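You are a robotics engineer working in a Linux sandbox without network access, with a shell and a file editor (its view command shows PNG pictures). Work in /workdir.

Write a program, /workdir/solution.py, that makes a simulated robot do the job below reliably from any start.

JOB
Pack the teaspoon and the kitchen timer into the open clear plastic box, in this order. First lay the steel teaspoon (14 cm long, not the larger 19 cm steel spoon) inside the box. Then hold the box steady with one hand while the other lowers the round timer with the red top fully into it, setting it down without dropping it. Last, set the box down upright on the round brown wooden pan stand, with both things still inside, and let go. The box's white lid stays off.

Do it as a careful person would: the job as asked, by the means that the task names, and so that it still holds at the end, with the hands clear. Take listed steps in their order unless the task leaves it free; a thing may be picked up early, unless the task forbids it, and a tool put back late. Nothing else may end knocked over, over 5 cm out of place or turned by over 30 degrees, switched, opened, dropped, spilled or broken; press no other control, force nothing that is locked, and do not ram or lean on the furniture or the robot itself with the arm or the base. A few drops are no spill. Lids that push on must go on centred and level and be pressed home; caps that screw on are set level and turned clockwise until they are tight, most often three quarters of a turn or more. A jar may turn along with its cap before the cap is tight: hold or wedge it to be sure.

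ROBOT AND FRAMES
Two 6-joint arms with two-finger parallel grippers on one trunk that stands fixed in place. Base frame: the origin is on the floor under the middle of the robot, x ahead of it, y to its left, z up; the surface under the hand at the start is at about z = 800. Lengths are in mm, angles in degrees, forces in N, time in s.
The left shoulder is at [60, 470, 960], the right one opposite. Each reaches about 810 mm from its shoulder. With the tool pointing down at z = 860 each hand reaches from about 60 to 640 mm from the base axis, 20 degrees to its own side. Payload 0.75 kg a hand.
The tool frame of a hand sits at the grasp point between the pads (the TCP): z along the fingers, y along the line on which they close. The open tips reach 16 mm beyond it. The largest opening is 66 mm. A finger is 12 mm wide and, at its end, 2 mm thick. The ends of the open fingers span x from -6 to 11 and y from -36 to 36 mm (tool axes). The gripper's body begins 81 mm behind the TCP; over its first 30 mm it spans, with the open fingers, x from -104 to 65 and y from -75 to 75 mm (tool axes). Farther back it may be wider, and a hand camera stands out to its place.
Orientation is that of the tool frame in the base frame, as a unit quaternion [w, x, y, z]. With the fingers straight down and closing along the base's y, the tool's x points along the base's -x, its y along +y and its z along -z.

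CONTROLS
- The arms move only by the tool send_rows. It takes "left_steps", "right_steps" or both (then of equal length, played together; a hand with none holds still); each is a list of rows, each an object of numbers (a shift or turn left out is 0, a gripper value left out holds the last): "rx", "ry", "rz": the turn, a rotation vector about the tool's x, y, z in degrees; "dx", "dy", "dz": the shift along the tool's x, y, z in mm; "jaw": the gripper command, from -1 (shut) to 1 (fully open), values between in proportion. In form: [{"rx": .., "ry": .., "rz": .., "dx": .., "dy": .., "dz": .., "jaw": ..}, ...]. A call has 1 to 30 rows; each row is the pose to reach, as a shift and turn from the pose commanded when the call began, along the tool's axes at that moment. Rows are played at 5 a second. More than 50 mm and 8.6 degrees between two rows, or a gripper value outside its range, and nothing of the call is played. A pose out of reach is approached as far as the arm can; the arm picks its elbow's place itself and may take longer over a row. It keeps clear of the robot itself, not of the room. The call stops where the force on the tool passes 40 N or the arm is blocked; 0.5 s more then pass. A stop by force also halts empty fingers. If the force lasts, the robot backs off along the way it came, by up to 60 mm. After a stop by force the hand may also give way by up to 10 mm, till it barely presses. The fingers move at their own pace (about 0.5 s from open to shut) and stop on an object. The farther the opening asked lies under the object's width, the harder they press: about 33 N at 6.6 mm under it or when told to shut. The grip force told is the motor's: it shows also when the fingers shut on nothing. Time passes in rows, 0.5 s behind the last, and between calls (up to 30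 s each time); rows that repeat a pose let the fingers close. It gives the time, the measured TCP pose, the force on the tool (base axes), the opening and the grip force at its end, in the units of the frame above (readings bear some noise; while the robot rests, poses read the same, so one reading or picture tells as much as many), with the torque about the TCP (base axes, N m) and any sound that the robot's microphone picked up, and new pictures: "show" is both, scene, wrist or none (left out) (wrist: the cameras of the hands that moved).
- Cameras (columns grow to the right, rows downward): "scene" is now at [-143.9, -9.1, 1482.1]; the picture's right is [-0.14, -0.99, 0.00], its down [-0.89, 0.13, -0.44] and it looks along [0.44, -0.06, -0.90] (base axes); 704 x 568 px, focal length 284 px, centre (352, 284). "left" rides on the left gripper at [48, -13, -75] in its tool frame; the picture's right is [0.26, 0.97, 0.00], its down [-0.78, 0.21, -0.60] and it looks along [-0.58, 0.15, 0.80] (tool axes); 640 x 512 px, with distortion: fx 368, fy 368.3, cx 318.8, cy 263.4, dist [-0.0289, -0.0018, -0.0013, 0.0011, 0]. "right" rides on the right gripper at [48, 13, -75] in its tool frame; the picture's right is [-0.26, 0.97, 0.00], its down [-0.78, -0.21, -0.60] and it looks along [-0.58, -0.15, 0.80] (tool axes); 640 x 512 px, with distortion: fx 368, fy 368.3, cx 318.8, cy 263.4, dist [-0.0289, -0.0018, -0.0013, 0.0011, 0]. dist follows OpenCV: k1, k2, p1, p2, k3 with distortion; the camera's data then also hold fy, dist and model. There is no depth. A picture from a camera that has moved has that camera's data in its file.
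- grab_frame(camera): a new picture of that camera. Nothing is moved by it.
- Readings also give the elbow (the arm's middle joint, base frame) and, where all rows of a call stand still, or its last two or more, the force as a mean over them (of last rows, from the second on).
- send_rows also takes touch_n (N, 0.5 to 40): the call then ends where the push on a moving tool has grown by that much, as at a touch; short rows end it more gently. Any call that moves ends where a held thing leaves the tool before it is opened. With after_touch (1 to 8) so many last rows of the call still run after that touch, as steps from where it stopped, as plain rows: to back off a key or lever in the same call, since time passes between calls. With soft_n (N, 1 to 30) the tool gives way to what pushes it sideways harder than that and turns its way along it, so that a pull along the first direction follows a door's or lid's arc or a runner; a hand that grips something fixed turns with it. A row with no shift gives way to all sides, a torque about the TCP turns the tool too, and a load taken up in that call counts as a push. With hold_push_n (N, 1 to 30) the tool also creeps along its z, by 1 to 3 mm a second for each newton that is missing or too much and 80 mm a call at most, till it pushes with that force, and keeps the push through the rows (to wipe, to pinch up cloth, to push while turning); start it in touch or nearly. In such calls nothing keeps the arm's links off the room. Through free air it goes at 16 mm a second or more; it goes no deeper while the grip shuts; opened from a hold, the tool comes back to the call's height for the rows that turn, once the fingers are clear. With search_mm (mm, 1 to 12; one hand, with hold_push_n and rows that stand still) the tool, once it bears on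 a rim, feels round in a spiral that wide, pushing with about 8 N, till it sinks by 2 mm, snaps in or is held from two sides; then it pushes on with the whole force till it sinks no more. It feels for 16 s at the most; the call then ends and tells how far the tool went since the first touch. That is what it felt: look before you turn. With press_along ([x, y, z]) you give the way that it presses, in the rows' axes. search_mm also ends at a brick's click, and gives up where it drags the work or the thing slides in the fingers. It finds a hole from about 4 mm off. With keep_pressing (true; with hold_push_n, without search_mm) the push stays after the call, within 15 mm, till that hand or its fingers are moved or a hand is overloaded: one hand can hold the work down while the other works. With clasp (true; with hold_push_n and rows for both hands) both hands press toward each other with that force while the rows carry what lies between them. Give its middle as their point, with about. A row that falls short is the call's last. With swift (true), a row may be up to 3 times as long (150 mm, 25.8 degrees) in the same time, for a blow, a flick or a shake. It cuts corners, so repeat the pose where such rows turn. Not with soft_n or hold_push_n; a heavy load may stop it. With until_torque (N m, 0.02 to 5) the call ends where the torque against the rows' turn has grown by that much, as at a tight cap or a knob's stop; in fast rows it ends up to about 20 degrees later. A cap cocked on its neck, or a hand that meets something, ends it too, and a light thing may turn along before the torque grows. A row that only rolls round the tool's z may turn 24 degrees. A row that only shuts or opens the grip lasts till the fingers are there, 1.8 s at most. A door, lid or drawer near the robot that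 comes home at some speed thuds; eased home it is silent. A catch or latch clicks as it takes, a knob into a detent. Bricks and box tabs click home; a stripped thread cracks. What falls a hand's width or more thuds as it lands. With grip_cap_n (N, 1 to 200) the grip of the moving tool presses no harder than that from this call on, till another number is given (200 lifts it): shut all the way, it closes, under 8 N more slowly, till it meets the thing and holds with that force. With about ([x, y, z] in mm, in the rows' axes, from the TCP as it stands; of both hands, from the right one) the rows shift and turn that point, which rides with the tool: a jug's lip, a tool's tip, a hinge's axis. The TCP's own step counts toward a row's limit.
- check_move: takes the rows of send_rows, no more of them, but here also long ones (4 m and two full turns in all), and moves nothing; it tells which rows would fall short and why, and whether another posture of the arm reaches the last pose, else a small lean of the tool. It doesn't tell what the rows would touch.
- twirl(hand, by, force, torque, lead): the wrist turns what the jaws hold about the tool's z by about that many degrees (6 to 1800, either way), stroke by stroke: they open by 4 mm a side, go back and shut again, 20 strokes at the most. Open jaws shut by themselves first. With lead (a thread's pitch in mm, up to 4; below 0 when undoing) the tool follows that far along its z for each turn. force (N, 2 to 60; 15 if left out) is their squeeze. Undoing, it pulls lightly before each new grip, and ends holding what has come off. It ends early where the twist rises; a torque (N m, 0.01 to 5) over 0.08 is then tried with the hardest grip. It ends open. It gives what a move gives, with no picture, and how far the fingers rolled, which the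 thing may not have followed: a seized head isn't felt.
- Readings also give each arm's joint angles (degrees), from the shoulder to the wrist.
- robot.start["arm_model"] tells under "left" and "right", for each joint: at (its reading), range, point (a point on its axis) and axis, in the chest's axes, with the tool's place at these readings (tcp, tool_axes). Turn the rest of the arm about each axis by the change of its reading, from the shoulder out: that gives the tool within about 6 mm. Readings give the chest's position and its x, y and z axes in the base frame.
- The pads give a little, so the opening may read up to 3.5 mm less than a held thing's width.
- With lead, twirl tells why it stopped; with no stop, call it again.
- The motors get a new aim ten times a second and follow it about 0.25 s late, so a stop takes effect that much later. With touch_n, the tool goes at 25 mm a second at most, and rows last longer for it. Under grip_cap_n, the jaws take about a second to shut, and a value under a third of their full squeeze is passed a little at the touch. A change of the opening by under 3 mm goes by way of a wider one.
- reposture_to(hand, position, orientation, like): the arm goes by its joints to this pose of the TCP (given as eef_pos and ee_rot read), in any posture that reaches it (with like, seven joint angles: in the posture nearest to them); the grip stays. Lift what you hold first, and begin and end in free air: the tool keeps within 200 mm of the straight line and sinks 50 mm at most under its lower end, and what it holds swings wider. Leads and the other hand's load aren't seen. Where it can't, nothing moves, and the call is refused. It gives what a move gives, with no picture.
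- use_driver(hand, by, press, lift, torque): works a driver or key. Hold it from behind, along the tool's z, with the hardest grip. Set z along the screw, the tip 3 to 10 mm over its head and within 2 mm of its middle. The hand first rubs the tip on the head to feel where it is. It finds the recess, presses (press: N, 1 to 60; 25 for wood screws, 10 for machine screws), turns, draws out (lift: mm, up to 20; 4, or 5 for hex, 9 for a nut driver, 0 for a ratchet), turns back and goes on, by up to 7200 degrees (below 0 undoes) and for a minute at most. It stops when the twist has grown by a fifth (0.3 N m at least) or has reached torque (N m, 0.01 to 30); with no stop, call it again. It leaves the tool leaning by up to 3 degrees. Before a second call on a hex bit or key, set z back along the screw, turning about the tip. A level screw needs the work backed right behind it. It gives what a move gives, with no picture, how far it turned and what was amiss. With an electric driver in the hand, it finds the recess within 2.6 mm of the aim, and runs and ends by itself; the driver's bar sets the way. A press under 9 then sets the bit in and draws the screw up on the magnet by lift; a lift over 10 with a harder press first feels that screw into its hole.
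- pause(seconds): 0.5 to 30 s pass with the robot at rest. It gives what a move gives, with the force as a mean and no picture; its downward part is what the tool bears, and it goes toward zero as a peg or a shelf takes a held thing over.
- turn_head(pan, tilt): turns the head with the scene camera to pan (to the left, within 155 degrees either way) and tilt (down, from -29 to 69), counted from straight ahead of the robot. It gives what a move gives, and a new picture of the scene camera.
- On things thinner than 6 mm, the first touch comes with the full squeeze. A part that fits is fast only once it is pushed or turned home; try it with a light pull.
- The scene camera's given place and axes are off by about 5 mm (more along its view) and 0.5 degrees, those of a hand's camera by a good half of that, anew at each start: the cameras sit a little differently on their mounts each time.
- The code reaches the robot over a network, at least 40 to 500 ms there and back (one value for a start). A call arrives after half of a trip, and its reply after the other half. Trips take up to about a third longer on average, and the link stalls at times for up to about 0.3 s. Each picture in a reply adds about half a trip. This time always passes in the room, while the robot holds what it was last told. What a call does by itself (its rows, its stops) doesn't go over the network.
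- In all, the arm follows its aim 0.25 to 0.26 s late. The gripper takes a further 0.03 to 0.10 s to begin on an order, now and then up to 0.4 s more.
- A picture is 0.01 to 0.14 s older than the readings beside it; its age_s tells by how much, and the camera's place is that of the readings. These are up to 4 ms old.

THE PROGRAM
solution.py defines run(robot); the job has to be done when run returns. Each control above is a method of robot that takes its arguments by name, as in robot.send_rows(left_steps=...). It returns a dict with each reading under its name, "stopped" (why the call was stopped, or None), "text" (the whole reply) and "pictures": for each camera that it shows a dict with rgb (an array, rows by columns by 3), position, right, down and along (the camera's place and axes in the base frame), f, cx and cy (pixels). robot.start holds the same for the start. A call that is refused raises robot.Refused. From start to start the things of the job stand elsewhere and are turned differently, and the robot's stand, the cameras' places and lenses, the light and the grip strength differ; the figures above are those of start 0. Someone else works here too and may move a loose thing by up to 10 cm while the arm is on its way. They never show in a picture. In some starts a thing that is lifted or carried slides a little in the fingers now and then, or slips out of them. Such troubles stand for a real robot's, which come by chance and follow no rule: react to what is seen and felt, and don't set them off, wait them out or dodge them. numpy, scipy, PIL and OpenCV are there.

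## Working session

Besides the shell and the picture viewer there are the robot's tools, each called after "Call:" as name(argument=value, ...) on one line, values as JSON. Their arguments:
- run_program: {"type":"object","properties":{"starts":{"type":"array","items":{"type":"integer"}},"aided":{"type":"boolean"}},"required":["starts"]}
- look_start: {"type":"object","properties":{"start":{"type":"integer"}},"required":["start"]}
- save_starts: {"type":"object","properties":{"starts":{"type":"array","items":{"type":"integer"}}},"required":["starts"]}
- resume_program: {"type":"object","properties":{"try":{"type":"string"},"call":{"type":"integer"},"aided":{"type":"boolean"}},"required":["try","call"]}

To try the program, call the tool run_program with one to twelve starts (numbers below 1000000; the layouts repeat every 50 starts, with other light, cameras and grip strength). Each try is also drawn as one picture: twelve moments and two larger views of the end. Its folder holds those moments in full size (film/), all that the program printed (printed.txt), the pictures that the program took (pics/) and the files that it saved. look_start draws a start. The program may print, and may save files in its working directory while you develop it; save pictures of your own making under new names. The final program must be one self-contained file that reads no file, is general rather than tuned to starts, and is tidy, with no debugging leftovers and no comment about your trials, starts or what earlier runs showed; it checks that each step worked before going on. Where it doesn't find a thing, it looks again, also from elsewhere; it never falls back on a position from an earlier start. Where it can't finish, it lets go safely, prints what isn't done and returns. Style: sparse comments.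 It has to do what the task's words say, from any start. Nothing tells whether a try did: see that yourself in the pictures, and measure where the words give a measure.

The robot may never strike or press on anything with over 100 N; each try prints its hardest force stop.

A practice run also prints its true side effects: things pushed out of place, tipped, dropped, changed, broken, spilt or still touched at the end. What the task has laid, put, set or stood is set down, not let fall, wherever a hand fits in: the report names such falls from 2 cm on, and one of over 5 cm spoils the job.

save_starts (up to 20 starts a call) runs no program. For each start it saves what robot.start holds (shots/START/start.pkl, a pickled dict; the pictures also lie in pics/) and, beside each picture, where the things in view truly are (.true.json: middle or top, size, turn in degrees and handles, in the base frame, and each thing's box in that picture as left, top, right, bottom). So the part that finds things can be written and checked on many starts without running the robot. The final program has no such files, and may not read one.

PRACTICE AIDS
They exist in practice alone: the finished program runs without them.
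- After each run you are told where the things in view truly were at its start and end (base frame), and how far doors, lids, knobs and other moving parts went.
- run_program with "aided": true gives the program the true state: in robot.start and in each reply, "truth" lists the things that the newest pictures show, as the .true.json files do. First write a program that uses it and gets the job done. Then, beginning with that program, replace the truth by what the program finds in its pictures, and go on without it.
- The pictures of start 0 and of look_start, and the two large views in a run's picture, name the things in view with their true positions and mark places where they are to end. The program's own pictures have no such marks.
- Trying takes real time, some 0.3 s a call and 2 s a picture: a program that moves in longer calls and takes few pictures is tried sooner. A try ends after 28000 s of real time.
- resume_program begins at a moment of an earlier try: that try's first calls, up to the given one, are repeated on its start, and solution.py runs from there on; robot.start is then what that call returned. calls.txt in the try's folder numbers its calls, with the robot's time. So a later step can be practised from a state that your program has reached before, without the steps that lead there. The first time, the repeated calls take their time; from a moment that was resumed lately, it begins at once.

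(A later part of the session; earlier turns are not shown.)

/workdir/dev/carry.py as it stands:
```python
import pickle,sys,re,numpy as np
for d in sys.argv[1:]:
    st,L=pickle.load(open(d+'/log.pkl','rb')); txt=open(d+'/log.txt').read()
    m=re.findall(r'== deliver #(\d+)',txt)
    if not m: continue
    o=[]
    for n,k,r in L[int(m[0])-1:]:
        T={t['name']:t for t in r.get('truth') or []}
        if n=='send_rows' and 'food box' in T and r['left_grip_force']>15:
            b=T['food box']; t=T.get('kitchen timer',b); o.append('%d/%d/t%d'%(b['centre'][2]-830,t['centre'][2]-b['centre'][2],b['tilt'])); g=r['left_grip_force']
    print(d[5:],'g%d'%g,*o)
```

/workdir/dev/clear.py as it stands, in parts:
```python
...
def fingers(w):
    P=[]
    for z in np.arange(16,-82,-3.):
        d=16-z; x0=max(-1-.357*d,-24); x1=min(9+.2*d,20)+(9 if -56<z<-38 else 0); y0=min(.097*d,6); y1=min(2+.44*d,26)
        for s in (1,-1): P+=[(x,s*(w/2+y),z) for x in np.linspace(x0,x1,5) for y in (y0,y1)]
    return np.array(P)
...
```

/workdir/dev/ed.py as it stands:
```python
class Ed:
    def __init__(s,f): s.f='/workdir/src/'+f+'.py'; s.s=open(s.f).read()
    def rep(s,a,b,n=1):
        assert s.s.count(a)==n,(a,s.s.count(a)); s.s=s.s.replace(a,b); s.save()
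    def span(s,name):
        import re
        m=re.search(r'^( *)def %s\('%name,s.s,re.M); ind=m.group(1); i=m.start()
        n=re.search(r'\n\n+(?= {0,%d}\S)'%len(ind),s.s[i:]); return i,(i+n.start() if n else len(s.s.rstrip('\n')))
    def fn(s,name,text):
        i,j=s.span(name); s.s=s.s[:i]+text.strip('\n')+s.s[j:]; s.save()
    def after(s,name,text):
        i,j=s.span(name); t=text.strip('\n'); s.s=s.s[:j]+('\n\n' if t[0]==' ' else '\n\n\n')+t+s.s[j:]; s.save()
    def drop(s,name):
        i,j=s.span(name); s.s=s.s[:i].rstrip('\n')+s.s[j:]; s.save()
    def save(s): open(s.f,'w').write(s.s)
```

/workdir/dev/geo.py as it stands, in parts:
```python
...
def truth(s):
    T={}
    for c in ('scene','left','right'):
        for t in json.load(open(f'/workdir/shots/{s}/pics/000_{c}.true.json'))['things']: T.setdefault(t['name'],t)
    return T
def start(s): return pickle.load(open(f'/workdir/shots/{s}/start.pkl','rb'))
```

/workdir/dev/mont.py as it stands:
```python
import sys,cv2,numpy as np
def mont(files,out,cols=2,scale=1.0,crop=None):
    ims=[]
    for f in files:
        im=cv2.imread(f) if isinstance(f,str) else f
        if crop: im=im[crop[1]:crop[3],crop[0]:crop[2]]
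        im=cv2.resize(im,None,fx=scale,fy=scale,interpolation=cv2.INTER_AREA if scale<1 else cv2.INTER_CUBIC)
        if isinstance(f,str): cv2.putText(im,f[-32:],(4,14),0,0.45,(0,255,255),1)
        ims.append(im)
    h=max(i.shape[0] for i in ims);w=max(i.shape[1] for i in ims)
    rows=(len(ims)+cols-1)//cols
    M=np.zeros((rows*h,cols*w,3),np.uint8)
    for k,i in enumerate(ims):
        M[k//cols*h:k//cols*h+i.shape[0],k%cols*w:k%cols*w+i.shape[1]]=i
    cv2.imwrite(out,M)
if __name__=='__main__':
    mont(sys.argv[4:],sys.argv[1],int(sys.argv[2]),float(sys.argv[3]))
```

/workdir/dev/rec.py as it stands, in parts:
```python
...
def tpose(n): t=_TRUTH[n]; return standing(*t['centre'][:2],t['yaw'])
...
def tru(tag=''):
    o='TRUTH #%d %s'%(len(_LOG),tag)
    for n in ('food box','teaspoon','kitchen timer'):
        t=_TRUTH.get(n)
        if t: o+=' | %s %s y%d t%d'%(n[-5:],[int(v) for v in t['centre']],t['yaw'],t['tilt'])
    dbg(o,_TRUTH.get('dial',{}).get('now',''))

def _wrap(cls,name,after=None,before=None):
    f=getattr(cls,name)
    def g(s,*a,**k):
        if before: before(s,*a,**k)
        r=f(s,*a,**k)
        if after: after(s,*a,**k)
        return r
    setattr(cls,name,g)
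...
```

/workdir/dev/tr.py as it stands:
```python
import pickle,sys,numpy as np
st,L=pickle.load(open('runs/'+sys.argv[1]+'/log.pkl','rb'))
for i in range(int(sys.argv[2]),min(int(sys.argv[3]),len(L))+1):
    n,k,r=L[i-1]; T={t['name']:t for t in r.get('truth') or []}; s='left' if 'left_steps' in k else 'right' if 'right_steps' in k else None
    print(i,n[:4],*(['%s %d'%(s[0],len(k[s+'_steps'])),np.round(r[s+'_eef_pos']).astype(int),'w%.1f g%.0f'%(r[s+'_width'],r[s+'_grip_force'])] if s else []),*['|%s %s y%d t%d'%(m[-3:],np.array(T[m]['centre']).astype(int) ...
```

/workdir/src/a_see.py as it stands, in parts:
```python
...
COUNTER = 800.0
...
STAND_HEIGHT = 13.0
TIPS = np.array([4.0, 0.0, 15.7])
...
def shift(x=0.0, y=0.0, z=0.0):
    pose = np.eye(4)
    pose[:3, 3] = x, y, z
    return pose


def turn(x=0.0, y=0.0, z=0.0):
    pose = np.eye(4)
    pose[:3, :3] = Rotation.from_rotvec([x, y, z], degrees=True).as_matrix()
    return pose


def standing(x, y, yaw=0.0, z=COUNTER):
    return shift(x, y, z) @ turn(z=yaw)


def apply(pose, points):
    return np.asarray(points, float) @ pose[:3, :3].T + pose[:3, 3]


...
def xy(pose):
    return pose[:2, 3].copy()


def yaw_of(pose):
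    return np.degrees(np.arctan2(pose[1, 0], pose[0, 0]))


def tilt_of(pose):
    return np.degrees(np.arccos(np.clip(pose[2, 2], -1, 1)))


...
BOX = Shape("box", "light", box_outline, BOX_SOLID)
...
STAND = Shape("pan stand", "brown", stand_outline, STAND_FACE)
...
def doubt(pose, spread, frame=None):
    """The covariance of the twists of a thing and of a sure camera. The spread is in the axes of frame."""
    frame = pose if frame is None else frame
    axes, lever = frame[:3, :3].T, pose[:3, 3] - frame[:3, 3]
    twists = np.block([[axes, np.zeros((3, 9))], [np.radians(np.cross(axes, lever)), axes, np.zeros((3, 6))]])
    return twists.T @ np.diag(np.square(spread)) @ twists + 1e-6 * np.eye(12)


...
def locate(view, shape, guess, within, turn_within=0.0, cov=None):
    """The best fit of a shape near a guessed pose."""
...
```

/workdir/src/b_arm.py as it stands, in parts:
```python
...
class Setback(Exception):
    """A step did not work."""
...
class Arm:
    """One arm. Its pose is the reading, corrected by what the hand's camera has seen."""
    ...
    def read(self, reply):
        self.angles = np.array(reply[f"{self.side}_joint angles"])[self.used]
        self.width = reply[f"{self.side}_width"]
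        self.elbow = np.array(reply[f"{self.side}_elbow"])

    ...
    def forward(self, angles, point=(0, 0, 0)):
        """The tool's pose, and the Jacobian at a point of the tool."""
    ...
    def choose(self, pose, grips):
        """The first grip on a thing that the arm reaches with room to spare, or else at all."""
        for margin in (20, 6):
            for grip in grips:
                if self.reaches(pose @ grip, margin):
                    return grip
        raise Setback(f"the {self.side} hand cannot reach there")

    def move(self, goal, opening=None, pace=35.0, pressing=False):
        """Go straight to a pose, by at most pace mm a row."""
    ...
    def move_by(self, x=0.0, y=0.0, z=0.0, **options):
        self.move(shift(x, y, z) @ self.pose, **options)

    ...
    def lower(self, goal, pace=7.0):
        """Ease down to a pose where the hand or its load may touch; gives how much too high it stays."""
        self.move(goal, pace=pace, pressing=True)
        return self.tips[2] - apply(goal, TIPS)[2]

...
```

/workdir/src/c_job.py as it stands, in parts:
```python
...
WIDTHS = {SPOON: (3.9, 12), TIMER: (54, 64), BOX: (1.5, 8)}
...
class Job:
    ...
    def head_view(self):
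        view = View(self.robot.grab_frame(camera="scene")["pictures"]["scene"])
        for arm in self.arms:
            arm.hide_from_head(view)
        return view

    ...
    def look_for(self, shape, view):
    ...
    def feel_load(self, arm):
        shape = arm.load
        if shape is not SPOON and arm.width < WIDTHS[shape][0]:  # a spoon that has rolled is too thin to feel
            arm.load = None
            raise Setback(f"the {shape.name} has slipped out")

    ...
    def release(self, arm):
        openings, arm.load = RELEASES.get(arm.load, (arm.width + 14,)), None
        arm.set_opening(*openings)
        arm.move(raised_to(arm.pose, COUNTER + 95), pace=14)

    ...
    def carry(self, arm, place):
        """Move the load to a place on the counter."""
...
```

```bash
cd /workdir; python3 dev/tr.py 019_start82 57 64 | cut -c1-90; cd dev; python3 - <<'E'
from ed import Ed
c=Ed('c_job')
c.rep("BOX: (19, 15, 11, 7.5, 4, 0)}","BOX: (19, 15, 11, 7.5, 0)}")
c.rep("BOX: (3, 6.5, 10, 24)}","BOX: (8, 12, 24)}")
c.fn('set_down','''
    def set_down(self, arm, goal, pace):
        """Lower the load till it rests, and let go."""
        short = arm.lower(goal, pace)
        if -2 < short < 14 and arm.load is BOX:
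            arm.lower(shift(z=-min(short + 3, 9)) @ goal, pace)
        self.feel_load(arm)
        if short >= 14:
            raise Setback(f"the {arm.load.name} does not go all the way down")
        self.release(arm)
''')
c.fn('deliver','''
    def examine_box(self, arm, view):
        """Measure with the head's camera where the lifted box is and how it hangs in the fingers."""
        self.feel_load(arm)
        guess, pinch = inv(arm.from_head) @ arm.pose @ arm.held, apply(inv(arm.held), TIPS)
        result = locate(view, BOX, guess, 24, 8, doubt(guess, (30, 30, 1, 3, 3, 2), guess @ shift(*pinch)))
        self.places[BOX] = result.pose if result.match > 0.7 else guess
        arm.from_head = shift(*(arm.tips - apply(self.places[BOX], pinch))[:2])
        arm.held = inv(arm.pose) @ arm.from_head @ self.places[BOX]

    def deliver(self):
        """Carry the box, held in the left hand, onto the stand."""
        arm = self.left
        box = arm.pose @ arm.held
        self.places[BOX] = inv(arm.from_head) @ box
        self.look_for(STAND, self.head_view())
        arm.move_by(z=48, pace=8)
        rests = [standing(0, 0, yaw_of(box) + turned, STAND_HEIGHT) for turned in (0, 25, -25, 50, -50)]
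        for _ in range(4):
            stand = arm.from_head @ self.places[STAND]
            goal = stand @ arm.choose(stand, [rest @ inv(arm.held) for rest in rests])
            arm.move(shift(z=28) @ goal, pace=20)
            view = self.head_view()
            self.examine_box(arm, view)
            if not self.look_for(STAND, view):
                raise Setback("the pan stand is not where it was")
            if norm(xy(self.places[STAND]) - xy(self.places[BOX])) < 8 and tilt_of(self.places[BOX]) < 5:
                break
        self.set_down(arm, goal, 5)
''')
E
cd ..; grep -n "def close_on" -A8 src/c_job.py
```

```text
57 send r 3 [454 -97 849] w3.1 g28 |box [ 453 -142  830] y179 t0 |oon [ 453 -143  811] y-1
58 send r 5 [454 -96 870] w3.1 g27 |box [ 453 -141  851] y179 t1 |oon [ 453 -142  832] y-9
59 send r 16 [301  -8 864] w3.1 g27 |box [342 -16 848] y-96 t1 |oon [343 -16 829] y75 t18 
60 send r 5 [299  -6 854] w3.1 g27 |box [341 -14 837] y-96 t1 |oon [342 -14 818] y76 t18 |
61 send r 3 [301  -6 854] w3.1 g28 |box [342 -13 837] y-96 t1 |oon [343 -13 818] y76 t18 |
62 send r 1 [302  -6 854] w4.3 g9 |box [345 -13 830] y-97 t0 |oon [345 -14 811] y75 t18 |m
63 send r 1 [302  -5 854] w7.0 g0 |box [345 -13 830] y-97 t0 |oon [345 -14 811] y75 t18 |m
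64 send r 1 [303  -5 854] w10.1 g0 |box [345 -13 830] y-97 t0 |oon [345 -14 811] y75 t18 |
165:    def close_on(self, arm, shape, pose, grip):
166-        arm.set_opening(*CLOSINGS[shape])
167-        if not WIDTHS[shape][0] < arm.width < WIDTHS[shape][1]:
168-            raise Setback(f"the {shape.name} is not properly in the fingers")
169-        held = inv(arm.pose) @ pose
170-        arm.load, arm.held = shape, shift(y=-apply(held @ grip, TIPS)[1]) @ held
171-
172-    def feel_load(self, arm):
173-        shape = arm.load
```

```bash
cd /workdir/dev; python3 - <<'E'
from ed import Ed
c=Ed('c_job')
c.rep('''        box = arm.pose @ arm.held
        self.places[BOX] = inv(arm.from_head) @ box
        self.look_for(STAND, self.head_view())
        arm.move_by(z=48, pace=8)
''','''        box, pinch = arm.pose @ arm.held, apply(inv(arm.held), TIPS)
        arm.held = arm.held @ shift(*pinch) @ turn(x=3 * np.sign(pinch[1])) @ shift(*-pinch)  # it droops once lifted
        self.places[BOX] = inv(arm.from_head) @ box
        self.look_for(STAND, self.head_view())
        arm.move(standing(*xy(box), yaw_of(box), COUNTER + 48) @ inv(arm.held), pace=8)
''')
c.rep("if not WIDTHS[shape][0] < arm.width < WIDTHS[shape][1]:","if arm.squeeze < 10 or not WIDTHS[shape][0] < arm.width < WIDTHS[shape][1]:")
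b=Ed('b_arm')
b.rep('''        self.width = reply[f"{self.side}_width"]
''','''        self.width, self.squeeze = reply[f"{self.side}_width"], reply[f"{self.side}_grip_force"]
''')
E
cat > fault.py <<'E'

# dev only: lets go of the load at a chosen moment, to practise the recovery
_FAULTS=FAULTS.get(tuple(int(v) for v in []),None)
_PHASE=['']; _ARMED=[]
for _n in ('take_spoon','lay_spoon','make_room','take_timer','lower_timer','deliver'):
    _wrap(Job,_n,None,lambda s,*a,_n=_n,**k: _PHASE.append(_n))
_send=Arm.send
def _fsend(s,aims,opening):
    if _ARMED and s.load and s.load.name==_ARMED[0][0] and opening is None and len(aims)>2:
        for i,aim in enumerate(aims):
            p=s.forward(aim+s.offset)[0]@s.held
            if _ARMED[0][1](p,inv(s.from_head@tpose('food box'))@p,inv(s.from_head@tpose('wooden pan stand'))@p,_PHASE):
                _ARMED.pop(0); _send(s,aims[:i+1],None); w=s.width
                _send(s,[s.aim]*3,min(66,w+9)); _send(s,[s.aim]*4,0); tru('FAULT')
                if s.width<1: s.load=None
                raise Setback('FAULT')
    _send(s,aims,opening)
Arm.send=_fsend
_run0=_run
def _run(robot):
    t=[t for t in robot.start['truth'] if t['name']=='teaspoon'][0]['centre']
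    _ARMED.extend(FAULTS[LAYOUT[int(t[0]),int(t[1])]]); _run0(robot)
E
sed -i '/^_FAULTS=/d' fault.py
cat > fbuild.py <<'E'
import sys; sys.path.insert(0,'/workdir/dev'); import geo
L={}
for n in range(40):
    t=geo.truth(n); t=t if isinstance(t,dict) else {x['name']:x for x in t}; L[int(t['teaspoon']['centre'][0]),int(t['teaspoon']['centre'][1])]=n
K={'spoon_low':"('teaspoon',lambda p,b,s,ph:p[2,3]>850)",
'spoon_box':"('teaspoon',lambda p,b,s,ph:norm(xy(b))<15 and p[2,3]<885)",
'spoon_rim':"('teaspoon',lambda p,b,s,ph:norm(xy(b))<55)",
'timer_low':"('timer',lambda p,b,s,ph:p[2,3]>850)",
'timer_rim':"('timer',lambda p,b,s,ph:norm(xy(b))<85)",
'timer_box':"('timer',lambda p,b,s,ph:norm(xy(b))<35 and p[2,3]<865)",
'box_room':"('box',lambda p,b,s,ph:'deliver' not in ph and p[2,3]>815 and norm(xy(b))>20)",
'box_lift':"('box',lambda p,b,s,ph:'deliver' in ph and norm(xy(b))>30)",
'box_half':"('box',lambda p,b,s,ph:'deliver' in ph and norm(xy(s))<75)",
'box_on':"('box',lambda p,b,s,ph:'deliver' in ph and norm(xy(s))<30)"}
F='{'+','.join('%s:[%s]'%(a.split(':')[0],','.join(K[k] for k in a.split(':')[1].split(','))) for a in sys.argv[1:])+'}'
src=''.join(open('/workdir/'+f).read() for f in ('src/a_see.py','src/b_arm.py','src/c_job.py','dev/rec.py'))
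open('/workdir/solution.py','w').write(src+'\nLAYOUT=%r\nFAULTS=%s\n'%(L,F)+open('/workdir/dev/fault.py').read())
E
cd ..; python3 dev/fbuild.py 15:spoon_box,box_half 21:spoon_low,timer_box,box_lift 3:spoon_rim,timer_low,box_on 24:box_room,timer_rim; python3 -c "import ast;ast.parse(open('solution.py').read())"
```

```text
(no output)
```

Call:
run_program(starts=[15,21,3,24], aided=true)

```text
start 15: the program ran to its end; ended at 243 s after 142 calls; force stops 0; side effects: none; picture: runs/020_start15/film.png
truly, at the start (base frame, mm): teaspoon middle [385.0, 180.0, 807.0], turned 173.0 degrees; food box middle [353.0, 22.0, 830.0], turned 99.0 degrees; kitchen timer middle [325.0, -175.0, 817.0], turned 68.0 degrees; wooden pan stand middle [376.0, 326.0, 807.0], turned -12.0 degrees; dial middle [325.0, -175.0, 848.0], turned to 0.0 degrees (shut 0.0, open 355.0); banana slice middle [546.0, 18.0, 818.0], turned -41.0 degrees; banana slice middle [546.0, 19.0, 809.0], turned -35.0 degrees; banana slice middle [542.0, 63.0, 818.0], turned -84.0 degrees; banana slice middle [543.0, 61.0, 809.0], turned -76.0 degrees; black grape middle [537.0, 270.0, 812.0], turned -111.0 degrees; banana slice middle [552.0, 97.0, 818.0], turned 30.0 degrees; banana slice middle [577.0, 43.0, 816.0], turned -34.0 degrees; green grape middle [532.0, 293.0, 812.0], turned -24.0 degrees; spoilt banana slice middle [584.0, -10.0, 809.0], turned 96.0 degrees; banana slice middle [573.0, 45.0, 808.0], turned -27.0 degrees; green grape middle [549.0, 248.0, 812.0], turned 82.0 degrees
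truly, at the end (base frame, mm): teaspoon middle [367.0, 324.0, 824.0], turned 90.0 degrees; food box middle [371.0, 323.0, 843.0], turned 99.0 degrees; kitchen timer middle [379.0, 286.0, 839.0], turned 79.0 degrees; wooden pan stand middle [376.0, 326.0, 806.0], turned -12.0 degrees; dial middle [383.0, 282.0, 869.0], turned to 0.1 degrees (shut 0.0, open 355.0); lid middle [350.0, 549.0, 813.0], turned -90.0 degrees; green grape middle [532.0, 293.0, 812.0], turned -24.0 degrees; left burner knob middle [529.0, -497.0, 856.0], turned to 0.0 degrees (shut 0.0, open 140.0); black grape middle [537.0, 270.0, 812.0], turned -111.0 degrees; orange segment middle [554.0, 311.0, 811.0], turned 95.0 degrees; green grape middle [549.0, 248.0, 812.0], turned 82.0 degrees; orange segment middle [565.0, 263.0, 812.0], turned 141.0 degrees; apple wedge middle [585.0, 325.0, 813.0], turned -82.0 degrees; green grape middle [590.0, 359.0, 812.0], turned -23.0 degrees; black grape middle [566.0, 232.0, 812.0], turned 69.0 degrees; green grape middle [589.0, 278.0, 812.0], turned -51.0 degrees
truly, parts that move: dial turns from 0 (shut) to 355 (open) degrees: 0 at the start, 0 to 0.6 on the way, 0.1 at the end; left burner knob turns from 0 (shut) to 140 (open) degrees: 0 at the start, 0 to 0 on the way, 0 at the end
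Trying again: FAULT.
Trying again: FAULT.
Trying again: the box is not where it was.
Trying again: the box is not where it was.
Trying again: the box is not where it was.
The box stands on the pan stand with the teaspoon and the timer in it.

start 21: the program ran to its end; ended at 296 s after 165 calls; force stops 0; side effects: timer was dropped, not set down; picture: runs/020_start21/film.png
truly, at the start (base frame, mm): teaspoon middle [312.0, 121.0, 807.0], turned 47.0 degrees; food box middle [299.0, -76.0, 830.0], turned -84.0 degrees; kitchen timer middle [372.0, -253.0, 817.0], turned -81.0 degrees; wooden pan stand middle [397.0, 356.0, 807.0], turned 82.0 degrees; dial middle [372.0, -253.0, 848.0], turned to 0.0 degrees (shut 0.0, open 355.0); banana slice middle [542.0, 63.0, 818.0], turned -84.0 degrees; banana slice middle [552.0, 97.0, 818.0], turned 30.0 degrees; banana slice middle [543.0, 61.0, 809.0], turned -76.0 degrees; banana slice middle [552.0, 97.0, 809.0], turned 21.0 degrees; banana slice middle [546.0, 18.0, 818.0], turned -41.0 degrees; banana slice middle [546.0, 19.0, 809.0], turned -35.0 degrees; green grape middle [549.0, 248.0, 812.0], turned 82.0 degrees; black grape middle [537.0, 270.0, 812.0], turned -111.0 degrees; black grape middle [566.0, 232.0, 812.0], turned 69.0 degrees; banana slice middle [577.0, 43.0, 816.0], turned -34.0 degrees; green grape middle [532.0, 293.0, 812.0], turned -24.0 degrees
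truly, at the end (base frame, mm): teaspoon middle [400.0, 359.0, 824.0], turned 85.0 degrees; food box middle [404.0, 358.0, 843.0], turned -85.0 degrees; kitchen timer middle [409.0, 323.0, 839.0], turned -67.0 degrees; wooden pan stand middle [397.0, 356.0, 806.0], turned 82.0 degrees; dial middle [413.0, 318.0, 869.0], turned to 0.2 degrees (shut 0.0, open 355.0); lid middle [350.0, 549.0, 813.0], turned -90.0 degrees; green grape middle [532.0, 293.0, 812.0], turned -24.0 degrees; left burner knob middle [529.0, -497.0, 856.0], turned to 0.0 degrees (shut 0.0, open 140.0); black grape middle [537.0, 270.0, 812.0], turned -111.0 degrees; orange segment middle [554.0, 312.0, 811.0], turned 95.0 degrees; green grape middle [549.0, 248.0, 812.0], turned 82.0 degrees; orange segment middle [565.0, 263.0, 812.0], turned 141.0 degrees; apple wedge middle [584.0, 326.0, 813.0], turned -82.0 degrees; green grape middle [590.0, 359.0, 812.0], turned -23.0 degrees; black grape middle [566.0, 232.0, 812.0], turned 69.0 degrees; green grape middle [589.0, 278.0, 812.0], turned -51.0 degrees
truly, parts that move: dial turns from 0 (shut) to 355 (open) degrees: 0 at the start, 0 to 0.2 on the way, 0.2 at the end; kitchen scale tare button slides from 0 (shut) to 2 (open) mm: -0 at the start, -0 to -0 on the way, -0 at the end; left burner knob turns from 0 (shut) to 140 (open) degrees: 0 at the start, 0 to 0 on the way, 0 at the end
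Trying again: FAULT.
Trying again: FAULT.
Trying again: FAULT.
The box stands on the pan stand with the teaspoon and the timer in it.

start 3: the program ran to its end; ended at 938 s after 423 calls; force stops 0; side effects: none; picture: runs/020_start3/film.png
truly, at the start (base frame, mm): teaspoon middle [325.0, 156.0, 807.0], turned 159.0 degrees; food box middle [322.0, -42.0, 830.0], turned -97.0 degrees; kitchen timer middle [428.0, -169.0, 817.0], turned 106.0 degrees; wooden pan stand middle [373.0, 286.0, 807.0], turned 5.0 degrees; dial middle [428.0, -169.0, 848.0], turned to 0.0 degrees (shut 0.0, open 355.0); black grape middle [587.0, 270.0, 812.0], turned -111.0 degrees; green grape middle [582.0, 293.0, 812.0], turned -24.0 degrees; green grape middle [599.0, 248.0, 812.0], turned 82.0 degrees; banana slice middle [602.0, 97.0, 818.0], turned 30.0 degrees; black grape middle [616.0, 232.0, 812.0], turned 69.0 degrees; banana slice middle [592.0, 63.0, 818.0], turned -84.0 degrees; banana slice middle [602.0, 97.0, 809.0], turned 21.0 degrees; orange segment middle [615.0, 263.0, 812.0], turned 141.0 degrees; orange segment middle [604.0, 312.0, 811.0], turned 95.0 degrees; banana slice middle [593.0, 61.0, 809.0], turned -76.0 degrees; banana slice middle [596.0, 18.0, 818.0], turned -41.0 degrees
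truly, at the end (base frame, mm): teaspoon middle [457.0, 42.0, 847.0], turned 77.0 degrees; food box middle [427.0, 10.0, 830.0], turned -95.0 degrees; kitchen timer middle [428.0, -169.0, 817.0], turned 106.0 degrees; wooden pan stand middle [373.0, 286.0, 807.0], turned 5.0 degrees; dial middle [428.0, -169.0, 848.0], turned to 0.0 degrees (shut 0.0, open 355.0); lid middle [400.0, 549.0, 813.0], turned -90.0 degrees; left burner knob middle [579.0, -497.0, 856.0], turned to 0.0 degrees (shut 0.0, open 140.0); green grape middle [582.0, 293.0, 812.0], turned -24.0 degrees; black grape middle [587.0, 270.0, 812.0], turned -111.0 degrees; orange segment middle [604.0, 312.0, 811.0], turned 95.0 degrees; green grape middle [599.0, 248.0, 812.0], turned 82.0 degrees; kitchen scale tare button middle [584.0, 515.0, 819.0], slid to -0.0 (shut 0.0, open 2.0); orange segment middle [615.0, 263.0, 812.0], turned 141.0 degrees; apple wedge middle [634.0, 326.0, 813.0], turned -82.0 degrees; black grape middle [616.0, 232.0, 812.0], turned 69.0 degrees; green grape middle [640.0, 359.0, 812.0], turned -23.0 degrees
truly, parts that move: dial turns from 0 (shut) to 355 (open) degrees: 0 at the start, 0 to 0 on the way, 0 at the end; left burner knob turns from 0 (shut) to 140 (open) degrees: 0 at the start, 0 to 0 on the way, 0 at the end; kitchen scale tare button slides from 0 (shut) to 2 (open) mm: -0 at the start, -0 to -0 on the way, -0 at the end
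Trying again: FAULT.
Trying again: the teaspoon is not to be seen.
Trying again: the teaspoon is not to be seen.
Trying again: the teaspoon is not to be seen.
Trying again: the teaspoon is not to be seen.
Trying again: the teaspoon is not to be seen.
Trying again: the teaspoon is not to be seen.
Trying again: the left hand cannot reach there.
Trying again: the teaspoon is not to be seen.
Trying again: the teaspoon is not where it was.
Trying again: the teaspoon is not to be seen.
Trying again: the teaspoon is not to be seen.
Trying again: the teaspoon is not to be seen.
Trying again: the teaspoon is not to be seen.
Trying again: the teaspoon is not to be seen.
Not done: the teaspoon is not in the box, the timer is not in the box, the box is not properly on the pan stand.

start 24: the program ran to its end; ended at 234 s after 152 calls; force stops 0; side effects: none; picture: runs/020_start24/film.png
truly, at the start (base frame, mm): teaspoon middle [271.0, 158.0, 807.0], turned 11.0 degrees; food box middle [383.0, 46.0, 830.0], turned 164.0 degrees; kitchen timer middle [412.0, -150.0, 817.0], turned -49.0 degrees; wooden pan stand middle [372.0, 322.0, 807.0], turned -83.0 degrees; dial middle [412.0, -150.0, 848.0], turned to 0.0 degrees (shut 0.0, open 355.0); banana slice middle [546.0, 18.0, 818.0], turned -41.0 degrees; banana slice middle [546.0, 19.0, 809.0], turned -35.0 degrees; banana slice middle [542.0, 63.0, 818.0], turned -84.0 degrees; banana slice middle [543.0, 61.0, 809.0], turned -76.0 degrees; banana slice middle [552.0, 97.0, 818.0], turned 30.0 degrees; banana slice middle [577.0, 43.0, 816.0], turned -34.0 degrees; banana slice middle [552.0, 97.0, 809.0], turned 21.0 degrees; banana slice middle [573.0, 45.0, 808.0], turned -27.0 degrees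; spoilt banana slice middle [584.0, -10.0, 809.0], turned 96.0 degrees; mango cube middle [604.0, 13.0, 825.0], turned -153.0 degrees; mango cube middle [608.0, 40.0, 826.0], turned 87.0 degrees
truly, at the end (base frame, mm): teaspoon middle [319.0, -21.0, 811.0], turned 72.0 degrees; food box middle [324.0, -22.0, 830.0], turned 81.0 degrees; kitchen timer middle [412.0, -150.0, 817.0], turned -49.0 degrees; wooden pan stand middle [372.0, 322.0, 807.0], turned -83.0 degrees; dial middle [412.0, -150.0, 848.0], turned to 0.0 degrees (shut 0.0, open 355.0); lid middle [350.0, 549.0, 813.0], turned -90.0 degrees; left burner knob middle [529.0, -497.0, 856.0], turned to 0.0 degrees (shut 0.0, open 140.0); green grape middle [532.0, 293.0, 812.0], turned -24.0 degrees; black grape middle [537.0, 270.0, 812.0], turned -111.0 degrees; orange segment middle [554.0, 312.0, 811.0], turned 95.0 degrees; green grape middle [549.0, 248.0, 812.0], turned 82.0 degrees; orange segment middle [565.0, 263.0, 812.0], turned 141.0 degrees; apple wedge middle [584.0, 326.0, 813.0], turned -82.0 degrees; green grape middle [590.0, 359.0, 812.0], turned -23.0 degrees; black grape middle [566.0, 232.0, 812.0], turned 69.0 degrees; green grape middle [589.0, 278.0, 812.0], turned -51.0 degrees
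truly, parts that move: dial turns from 0 (shut) to 355 (open) degrees: 0 at the start, 0 to 0 on the way, 0 at the end; left burner knob turns from 0 (shut) to 140 (open) degrees: 0 at the start, 0 to 0 on the way, 0 at the end
Trying again: the teaspoon is not where it was.
Trying again: FAULT.
Trying again: the box does not go all the way down.
Trying again: the box does not go all the way down.
Trying again: the box does not go all the way down.
Trying again: the box does not go all the way down.
Trying again: the box does not go all the way down.
Trying again: the box does not go all the way down.
Trying again: the box does not go all the way down.
Trying again: the box does not go all the way down.
Trying again: the box does not go all the way down.
Trying again: the box does not go all the way down.
Trying again: the box does not go all the way down.
Trying again: the box does not go all the way down.
Trying again: the box does not go all the way down.
Not done: the timer is not in the box, the box is not properly on the pan stand.
```

```bash
cd /workdir; grep -A34 -m1 "TRUTH.*FAULT" runs/020_start24/log.txt | cut -c1-150; echo; grep -A2 "TRUTH.*FAULT" runs/020_start3/log.txt | cut -c1-150; grep TRUTH runs/020_start3/log.txt | awk -F'|' '{if($2!=p)print; p=$2}' | cut -c1-130 | head
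```

```text
TRUTH #76 FAULT | d box [368, 28, 831] y128 t1 | spoon [370, 29, 812] y119 t17 | timer [412, -150, 817] y-49 t0 0.0
SETBACK FAULT
TRUTH #76  | d box [368, 28, 831] y128 t1 | spoon [370, 29, 812] y119 t17 | timer [412, -150, 817] y-49 t0 0.0
== put_down #78 right
  #79 r move to [337.   8. 858.] err [0.2 0.3 1.6] 
  #80 r move to [288. -11. 855.] err [ 0.9 -0.3  0.7] 
  #81 r move to [288. -11. 833.] err [-0.2  4.3 20.2] P
SETBACK the box does not go all the way down
TRUTH #81  | d box [328, -18, 835] y83 t9 | spoon [328, -18, 816] y74 t22 | timer [412, -150, 817] y-49 t0 0.0
== put_down #83 right
  #84 r move to [288.  -5. 858.] err [-0.3  0.4 -1.9] 
  #85 r move to [288. -11. 855.] err [-1.3  1.3  2.2] 
  #86 r move to [288. -11. 833.] err [ 0.1  2.8 19.6] P
SETBACK the box does not go all the way down
TRUTH #86  | d box [328, -20, 835] y83 t7 | spoon [327, -20, 815] y73 t20 | timer [412, -150, 817] y-49 t0 0.0
== put_down #88 right
  #89 r move to [289.  -7. 858.] err [ 2.1 -1.6 -2.3] 
  #90 r move to [288. -11. 855.] err [0.  0.5 5.7] 
  #91 r move to [288. -11. 833.] err [ 0.   5.3 18.5] P
SETBACK the box does not go all the way down
TRUTH #91  | d box [328, -18, 836] y83 t9 | spoon [328, -17, 816] y73 t22 | timer [412, -150, 817] y-49 t0 0.0
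== put_down #93 right
  #94 r move to [288.  -6. 858.] err [-0.7  0.  -5.7] 
  #95 r move to [288. -11. 855.] err [-1.4  1.4  2.3] 
  #96 r move to [288. -11. 833.] err [ 1.5  2.2 19.5] P
SETBACK the box does not go all the way down
TRUTH #96  | d box [329, -20, 834] y83 t6 | spoon [328, -20, 815] y74 t19 | timer [412, -150, 817] y-49 t0 0.0
== put_down #98 right
  #99 r move to [290.  -8. 858.] err [-0.4 -1.6 -2.8] 
  #100 r move to [288. -11. 855.] err [1.1 0.3 0.7] 
  #101 r move to [288. -11. 833.] err [ 1.1  2.5 18.8] P
SETBACK the box does not go all the way down
TRUTH #101  | d box [329, -21, 835] y83 t8 | spoon [328, -21, 815] y73 t21 | timer [412, -150, 817] y-49 t0 0.0
== put_down #103 right
  #104 r move to [289.  -8. 858.] err [-0.8 -0.2 -2.2] 

TRUTH #33 FAULT | d box [322, -42, 830] y-97 t0 | spoon [353, -11, 847] y75 t37 | timer [428, -169, 817] y106 t0 0.0
SETBACK FAULT
TRUTH #33  | d box [322, -42, 830] y-97 t0 | spoon [353, -11, 847] y75 t37 | timer [428, -169, 817] y106 t0 0.0
TRUTH #10  | d box [322, -42, 830] y-97 t0 | spoon [325, 156, 807] y159 t0 | timer [428, -169, 817] y106 t0 0.0
TRUTH #307 l jaw 0 w 3.2 | d box [321, -42, 830] y-97 t0 | spoon [352, -11, 847] y75 t36 | timer [428, -169, 817] y106 t0 0.0
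TRUTH #311    before | d box [427, 10, 830] y-95 t0 | spoon [457, 42, 847] y77 t36 | timer [428, -169, 817] y106 t0 0.0
```

```bash
cd /workdir; awk '/TRUTH.*FAULT/{n++} n>=2' runs/020_start15/log.txt | grep -v "move to" | sed 's/| spoon[^|]*//' | cut -c1-150 | head -60
```

```text
TRUTH #81 FAULT | d box [354, 239, 840] y101 t8 | timer [363, 203, 831] y80 t17 0.1
SETBACK FAULT
TRUTH #81  | d box [354, 239, 840] y101 t8 | timer [363, 203, 831] y80 t17 0.1
== survey #83
  v020 #85 timer m0.75 s1.00 f0.57 d [ 2.2  1.9 -0.   0.   0.   4.3]
  v021 #85 pan stand m0.97 s0.45 f0.43 d [ 0.6  2.4  0.   0.  -0.  -0.1]
  places box [360. 253. 800.] 94 timer [376. 209. 800.] 0 teaspoon [382. 190. 800.] 172 pan stand [372. 336. 800.] 0 edge 227.0
TRUTH #85  | d box [354, 239, 840] y101 t8 | timer [363, 203, 831] y80 t17 0.1
== take_box #85 left
  v022 #88 box m0.56 s1.00 f0.48 d [ -4.1 -10.2   0.1   0.    0.    4.9] cam [-0.1  0.1 -0.5 -0.6 -0.3  0.5]
  v023 #88 box m0.62 s1.00 f0.54 d [-2.5  5.1 -1.   4.3 -2.8  3.8] cam [-0.1 -0.2  0.1 -0.  -0.  -0. ]
  v024 #90 box m0.44 s0.31 f0.00 d [ 0.1  1.2  0.   0.   0.  -0.5] cam [-1.1  0.5 -0.7 -0.1  0.  -0.1]
SETBACK the box is not where it was
TRUTH #90  | d box [354, 239, 840] y101 t8 | timer [363, 203, 831] y80 t17 0.1
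== survey #92
  v025 #95 timer m0.75 s1.00 f0.57 d [ 2.1  2.1 -0.   0.   0.  10.5]
  v026 #95 pan stand m0.97 s0.45 f0.43 d [ 0.5  2.2  0.   0.  -0.1  0.1]
  places box [360. 253. 800.] 94 timer [376. 209. 800.] 0 teaspoon [382. 190. 800.] 172 pan stand [372. 336. 800.] 0 edge 227.0
TRUTH #95  | d box [354, 239, 840] y101 t8 | timer [363, 203, 831] y80 t17 0.1
== take_box #95 left
  v027 #98 box m0.58 s1.00 f0.48 d [ 0.7 -1.6  0.   0.   0.   4.8] cam [ 0.2 -0.4  0.2 -0.4 -0.1  0.2]
  v028 #98 box m0.64 s1.00 f0.58 d [ 2.3 13.3 -2.3  4.4 -3.3  3.9] cam [-0.3 -0.3  0.1 -0.   0.  -0. ]
  v029 #100 box m0.44 s0.31 f0.00 d [-0.   1.1  0.   0.   0.  -0.2] cam [-0.6  0.3 -0.6 -0.  -0.  -0.1]
SETBACK the box is not where it was
TRUTH #100  | d box [354, 239, 840] y101 t8 | timer [363, 203, 831] y80 t17 0.1
== survey #102
  v030 #105 timer m0.75 s1.00 f0.55 d [ 2.3  2.  -0.   0.   0.  -0.4]
  v031 #105 pan stand m0.98 s0.45 f0.44 d [ 0.2  2.2  0.   0.  -0.   0. ]
  places box [360. 253. 800.] 94 timer [376. 209. 800.] 0 teaspoon [382. 190. 800.] 172 pan stand [372. 336. 800.] 0 edge 227.0
TRUTH #105  | d box [354, 239, 840] y101 t8 | timer [363, 203, 831] y80 t17 0.1
== take_box #105 left
  v032 #108 box m0.58 s1.00 f0.50 d [-0.1 -3.5  0.1  0.   0.   5.3] cam [ 0.5 -1.2  0.4 -1.  -0.1  0.4]
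  v033 #108 box m0.64 s1.00 f0.59 d [ 2.   8.9  2.4  0.7 -3.1  4.6] cam [-0.1 -0.  -0.  -0.   0.   0. ]
  v034 #110 box m0.42 s0.31 f0.00 d [ 0.5  1.2  0.   0.   0.  -0.4] cam [-1.   0.3 -0.8 -0.  -0.  -0.4]
SETBACK the box is not where it was
TRUTH #110  | d box [354, 239, 840] y101 t8 | timer [363, 203, 831] y80 t17 0.1
== survey #112
  v035 #115 timer m0.73 s1.00 f0.54 d [ 2.1  2.  -0.   0.   0.  10.4]
  v036 #115 pan stand m0.96 s0.45 f0.42 d [ 0.6  2.3  0.   0.  -0.   0.3]
  places box [360. 253. 800.] 94 timer [376. 210. 800.] 0 teaspoon [382. 190. 800.] 172 pan stand [372. 336. 800.] 0 edge 227.0
TRUTH #115  | d box [354, 239, 840] y101 t8 | timer [363, 203, 831] y80 t17 0.1
== take_box #115 left
  v037 #118 box m0.47 s1.00 f0.56 d [-4.   4.3  0.2  0.  -0.   3.8] cam [-0.1 -1.9 -2.4 -1.5  0.8  0.8]
  v038 #118 box m1.00 s1.00 f1.00 d [ 1.   5.7 -1.2  6.9 -1.   4.6] cam [-0.2 -0.3  0.1 -0.1  0.  -0. ]
  v039 #120 box m1.00 s0.31 f0.31 d [-0.2  2.   0.6  0.3  0.  -0.4] cam [-0.8  0.3 -0.5  0.1  0.2 -0.4]
TRUTH #120    before | d box [354, 239, 840] y101 t8 | timer [363, 203, 831] y80 t17 0.1
TRUTH #121 l jaw 26 w 26.0 | d box [354, 239, 840] y101 t8 | timer [363, 203, 831] y80 t17 0.1
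  #122 trim err [0.  0.6]
TRUTH #122    before | d box [354, 239, 840] y101 t8 | timer [363, 203, 831] y80 t17 0.1
TRUTH #127 l jaw 0 w 3.5 | d box [353, 239, 840] y101 t8 | timer [362, 203, 831] y81 t17 0.1
== deliver #127
  v040 #128 pan stand m1.00 s0.03 f0.03 d [ 0.4  1.6  0.   0.  -0.   2.4]
  v041 #131 box m0.97 s0.45 f0.45 d [-10.4   0.2  -0.5   1.1   0.2   0.9]
  v042 #131 pan stand m0.99 s0.19 f0.19 d [-2.2 -1.   0.   0.   0.   4.3]
  v043 #133 box m0.99 s0.45 f0.44 d [-0.4 -0.2 -0.8 -0.8  1.5 -1.5]
  v044 #133 pan stand m1.00 s0.42 f0.42 d [-2.1 -1.2  0.   0.   0.   1.7]
TRUTH #135    before | d box [371, 323, 844] y99 t1 | timer [378, 286, 840] y79 t10 0.1
TRUTH #138 l jaw 24 w 24.2 | d box [371, 323, 843] y99 t0 | timer [379, 286, 839] y79 t11 0.1
== check_result #139
  v045 #142 box m0.99 s1.00 f1.00 d [-2.3 -1.   0.1  0.   0.   1.1]
```

```bash
cd /workdir; for r in runs/019_* runs/017_start2[6-9]; do awk '/== deliver/{print p} /timer m/{p=$0}' $r/log.txt | head -1| cut -c1-120; done; f=$(ls runs/019_start76/v*timer.jpg | tail -2 | head -1); g=$(ls runs/019_start76/v*box.jpg | tail -4 | head -1); python3 dev/mont.py /tmp/m.png 2 0.8 $f $g
```

```text
  v027 #103 timer m0.97 s0.58 f0.54 d [-0.1 -0.1 -0.1 -0.2 -0.1 -1.2]
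  v027 #113 timer m1.00 s0.58 f0.58 d [ 0.3 -0.3 -0.  -0.3  0.1 -0.6]
  v035 #123 timer m0.96 s0.60 f0.59 d [ 0.4 -0.   0.4 -0.3  0.1 -0. ]
  v030 #112 timer m1.00 s0.56 f0.56 d [ 0.1 -0.3  0.1 -0.4  0.2  0.2]
  v022 #100 timer m0.97 s0.57 f0.53 d [-0.2 -0.2 -0.  -0.2  0.  -0.1]
  v026 #97 timer m1.00 s0.58 f0.58 d [-0.2 -0.3  0.2 -0.4 -0.  -0.3]
  v027 #99 timer m0.98 s0.58 f0.57 d [-0.  -0.   0.3 -0.  -0.1  0.4]
  v018 #82 timer m1.00 s0.56 f0.56 d [ 0.8 -0.4  0.1 -0.2 -0.   0.1]
  v026 #98 timer m1.00 s0.59 f0.59 d [ 1.2  0.6  0.6 -0.1 -0.4 -0.1]
  v026 #97 timer m0.92 s0.58 f0.51 d [-0.2 -0.8  0.1 -0.3 -0.1 -0.3]
  v034 #146 timer m0.93 s0.61 f0.55 d [ 0.6  0.1 -0.5 -0.3  0.2  0. ]
  v027 #110 timer m1.00 s0.58 f0.58 d [ 0.  -0.8  0.5 -0.2 -0.3 -0.1]
```

View /tmp/m.png

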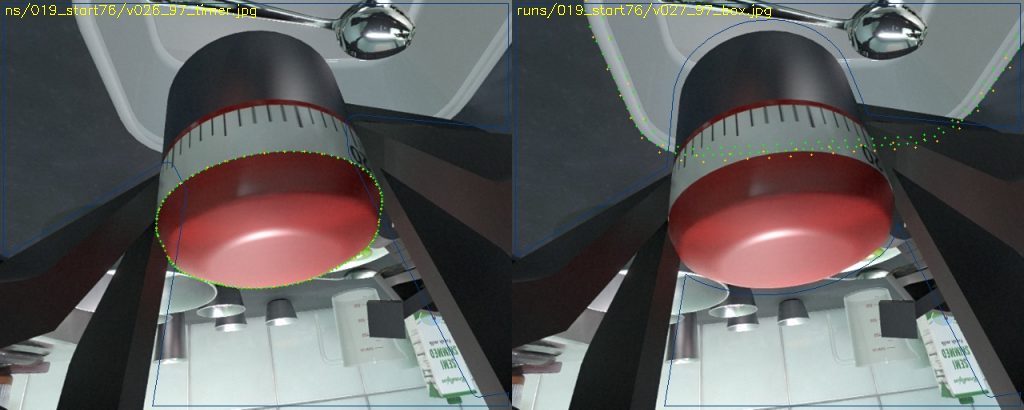

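```bash
cd /workdir; cat > dev/moved.py <<'E'
import pickle,sys,re,numpy as np
for d in sys.argv[1:]:
    try: st,L=pickle.load(open(d+'/log.pkl','rb'))
    except Exception: continue
    txt=open(d+'/log.txt').read(); ph=[(int(c),n) for n,c in re.findall(r'== (\w+) #(\d+)',txt)]
    last={t['name']:t for t in st['truth']}; o=[]; held=-99
    for i,(n,k,r) in enumerate(L,1):
        for t in r.get('truth') or []:
            nm=t['name']
            if nm not in ('wooden pan stand','lid'): continue
            if nm in last and np.linalg.norm(np.subtract(t['centre'],last[nm]['centre']))>4: o.append('#%d %s %s %s'%(i,[p[1] for p in ph if p[0]<i][-1:],nm,np.subtract(t['centre'],last[nm]['centre'])))
            last[nm]=t
    if o: print(d[5:],*o)
E
python3 dev/moved.py runs/01[0-79]_* runs/020_* | cut -c1-200; cat runs/01[3-79]_*/log.txt | grep "^SETBACK" | sort | uniq -c | cut -c1-100; ls -d runs/01[3-79]_* | wc -l
```

```text
     21 SETBACK the box is not where it was
      2 SETBACK the left hand stopped: stopped in row 1 (left hand): the held thing left the tool; t
      3 SETBACK the teaspoon is not properly in the fingers
      4 SETBACK the teaspoon is not to be seen
     12 SETBACK the teaspoon is not where it was
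      2 SETBACK the timer is not where it was
46
```

```bash
cd /workdir; grep "places" runs/016_start23/log.txt | cut -c1-170; awk '/== deliver/{f=1} /== check/{f=0} f' runs/016_start23/log.txt | cut -c1-130 | head -12; grep -h "places" runs/019_start2073/log.txt | cut -c1-170
```

```text
  places box [ 429. -126.  800.] 23 timer [ 392. -316.  800.] 0 teaspoon [363. -10. 800.] -10 pan stand [369. 252. 800.] 0 edge 259.0
  places box [ 341. -133.  800.] 23 timer [ 392. -317.  800.] 0 teaspoon [363. -10. 800.] -10 pan stand [369. 252. 800.] 0 edge 259.0
  places box [ 341. -133.  800.] 23 timer [ 392. -316.  800.] 0 teaspoon [363. -10. 800.] -10 pan stand [369. 252. 800.] 0 edge 259.0
  places box [327. -19. 800.] 83 timer [ 392. -316.  800.] 0 teaspoon [363. -10. 800.] -10 pan stand [369. 252. 800.] 0 edge 259.0
  places box [327. -19. 800.] 83 timer [ 392. -316.  800.] 0 teaspoon [363. -10. 800.] -10 pan stand [369. 252. 800.] 0 edge 259.0
== deliver #122
  v035 #123 pan stand m1.00 s0.72 f0.72 d [ 0.4 -0.1 -0.  -0.   0.   1.1]
  #124 l move to [378.   8. 883.] err [ 0.7  0.2 -5. ] 
  v036 #125 box m0.98 s0.02 f0.02 d [ 1.4  2.   2.3  0.1 -0.   1.4]
  #126 l move to [377.   5. 874.] err [0.4 0.3 1. ] 
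  #127 l move to [418. 256. 872.] err [-0.8 -0.7 -5.7] 
  v037 #128 box m0.98 s0.02 f0.02 d [ 0.6  0.2 -0.2  0.7 -0.7 -0.1]
  v038 #129 box m0.72 s0.71 f0.43 d [  0.6 -29.3  -0.4   1.5   3.   -4.3]
  v039 #129 pan stand m1.00 s0.26 f0.26 d [ 0.6 -0.3  0.   0.  -0.   1.7]
  #130 l move to [417. 286. 871.] err [-0.7  0.5  0.4] 
  v040 #131 box m0.90 s0.02 f0.00 d [ 0.4  0.4  0.3  0.3 -0.7 -0.3]
  v041 #132 box m0.66 s0.79 f0.41 d [ 0.9 -0.9 -0.3  1.9  1.  -2.8]
  places box [ 437. -122.  800.] 23 timer [ 398. -314.  800.] 0 teaspoon [370.  -6. 800.] -10 pan stand [374. 258. 800.] 0 edge 263.0
  places box [ 395. -208.  800.] 22 timer [ 398. -314.  800.] 0 teaspoon [370.  -6. 800.] -10 pan stand [374. 258. 800.] 0 edge 263.0
  places box [ 393. -206.  800.] 22 timer [ 398. -314.  800.] 0 teaspoon [370.  -6. 800.] -10 pan stand [374. 258. 800.] 0 edge 263.0
  places box [333. -18. 800.] 85 timer [ 398. -314.  800.] 0 teaspoon [370.  -6. 800.] -10 pan stand [374. 258. 800.] 0 edge 263.0
```

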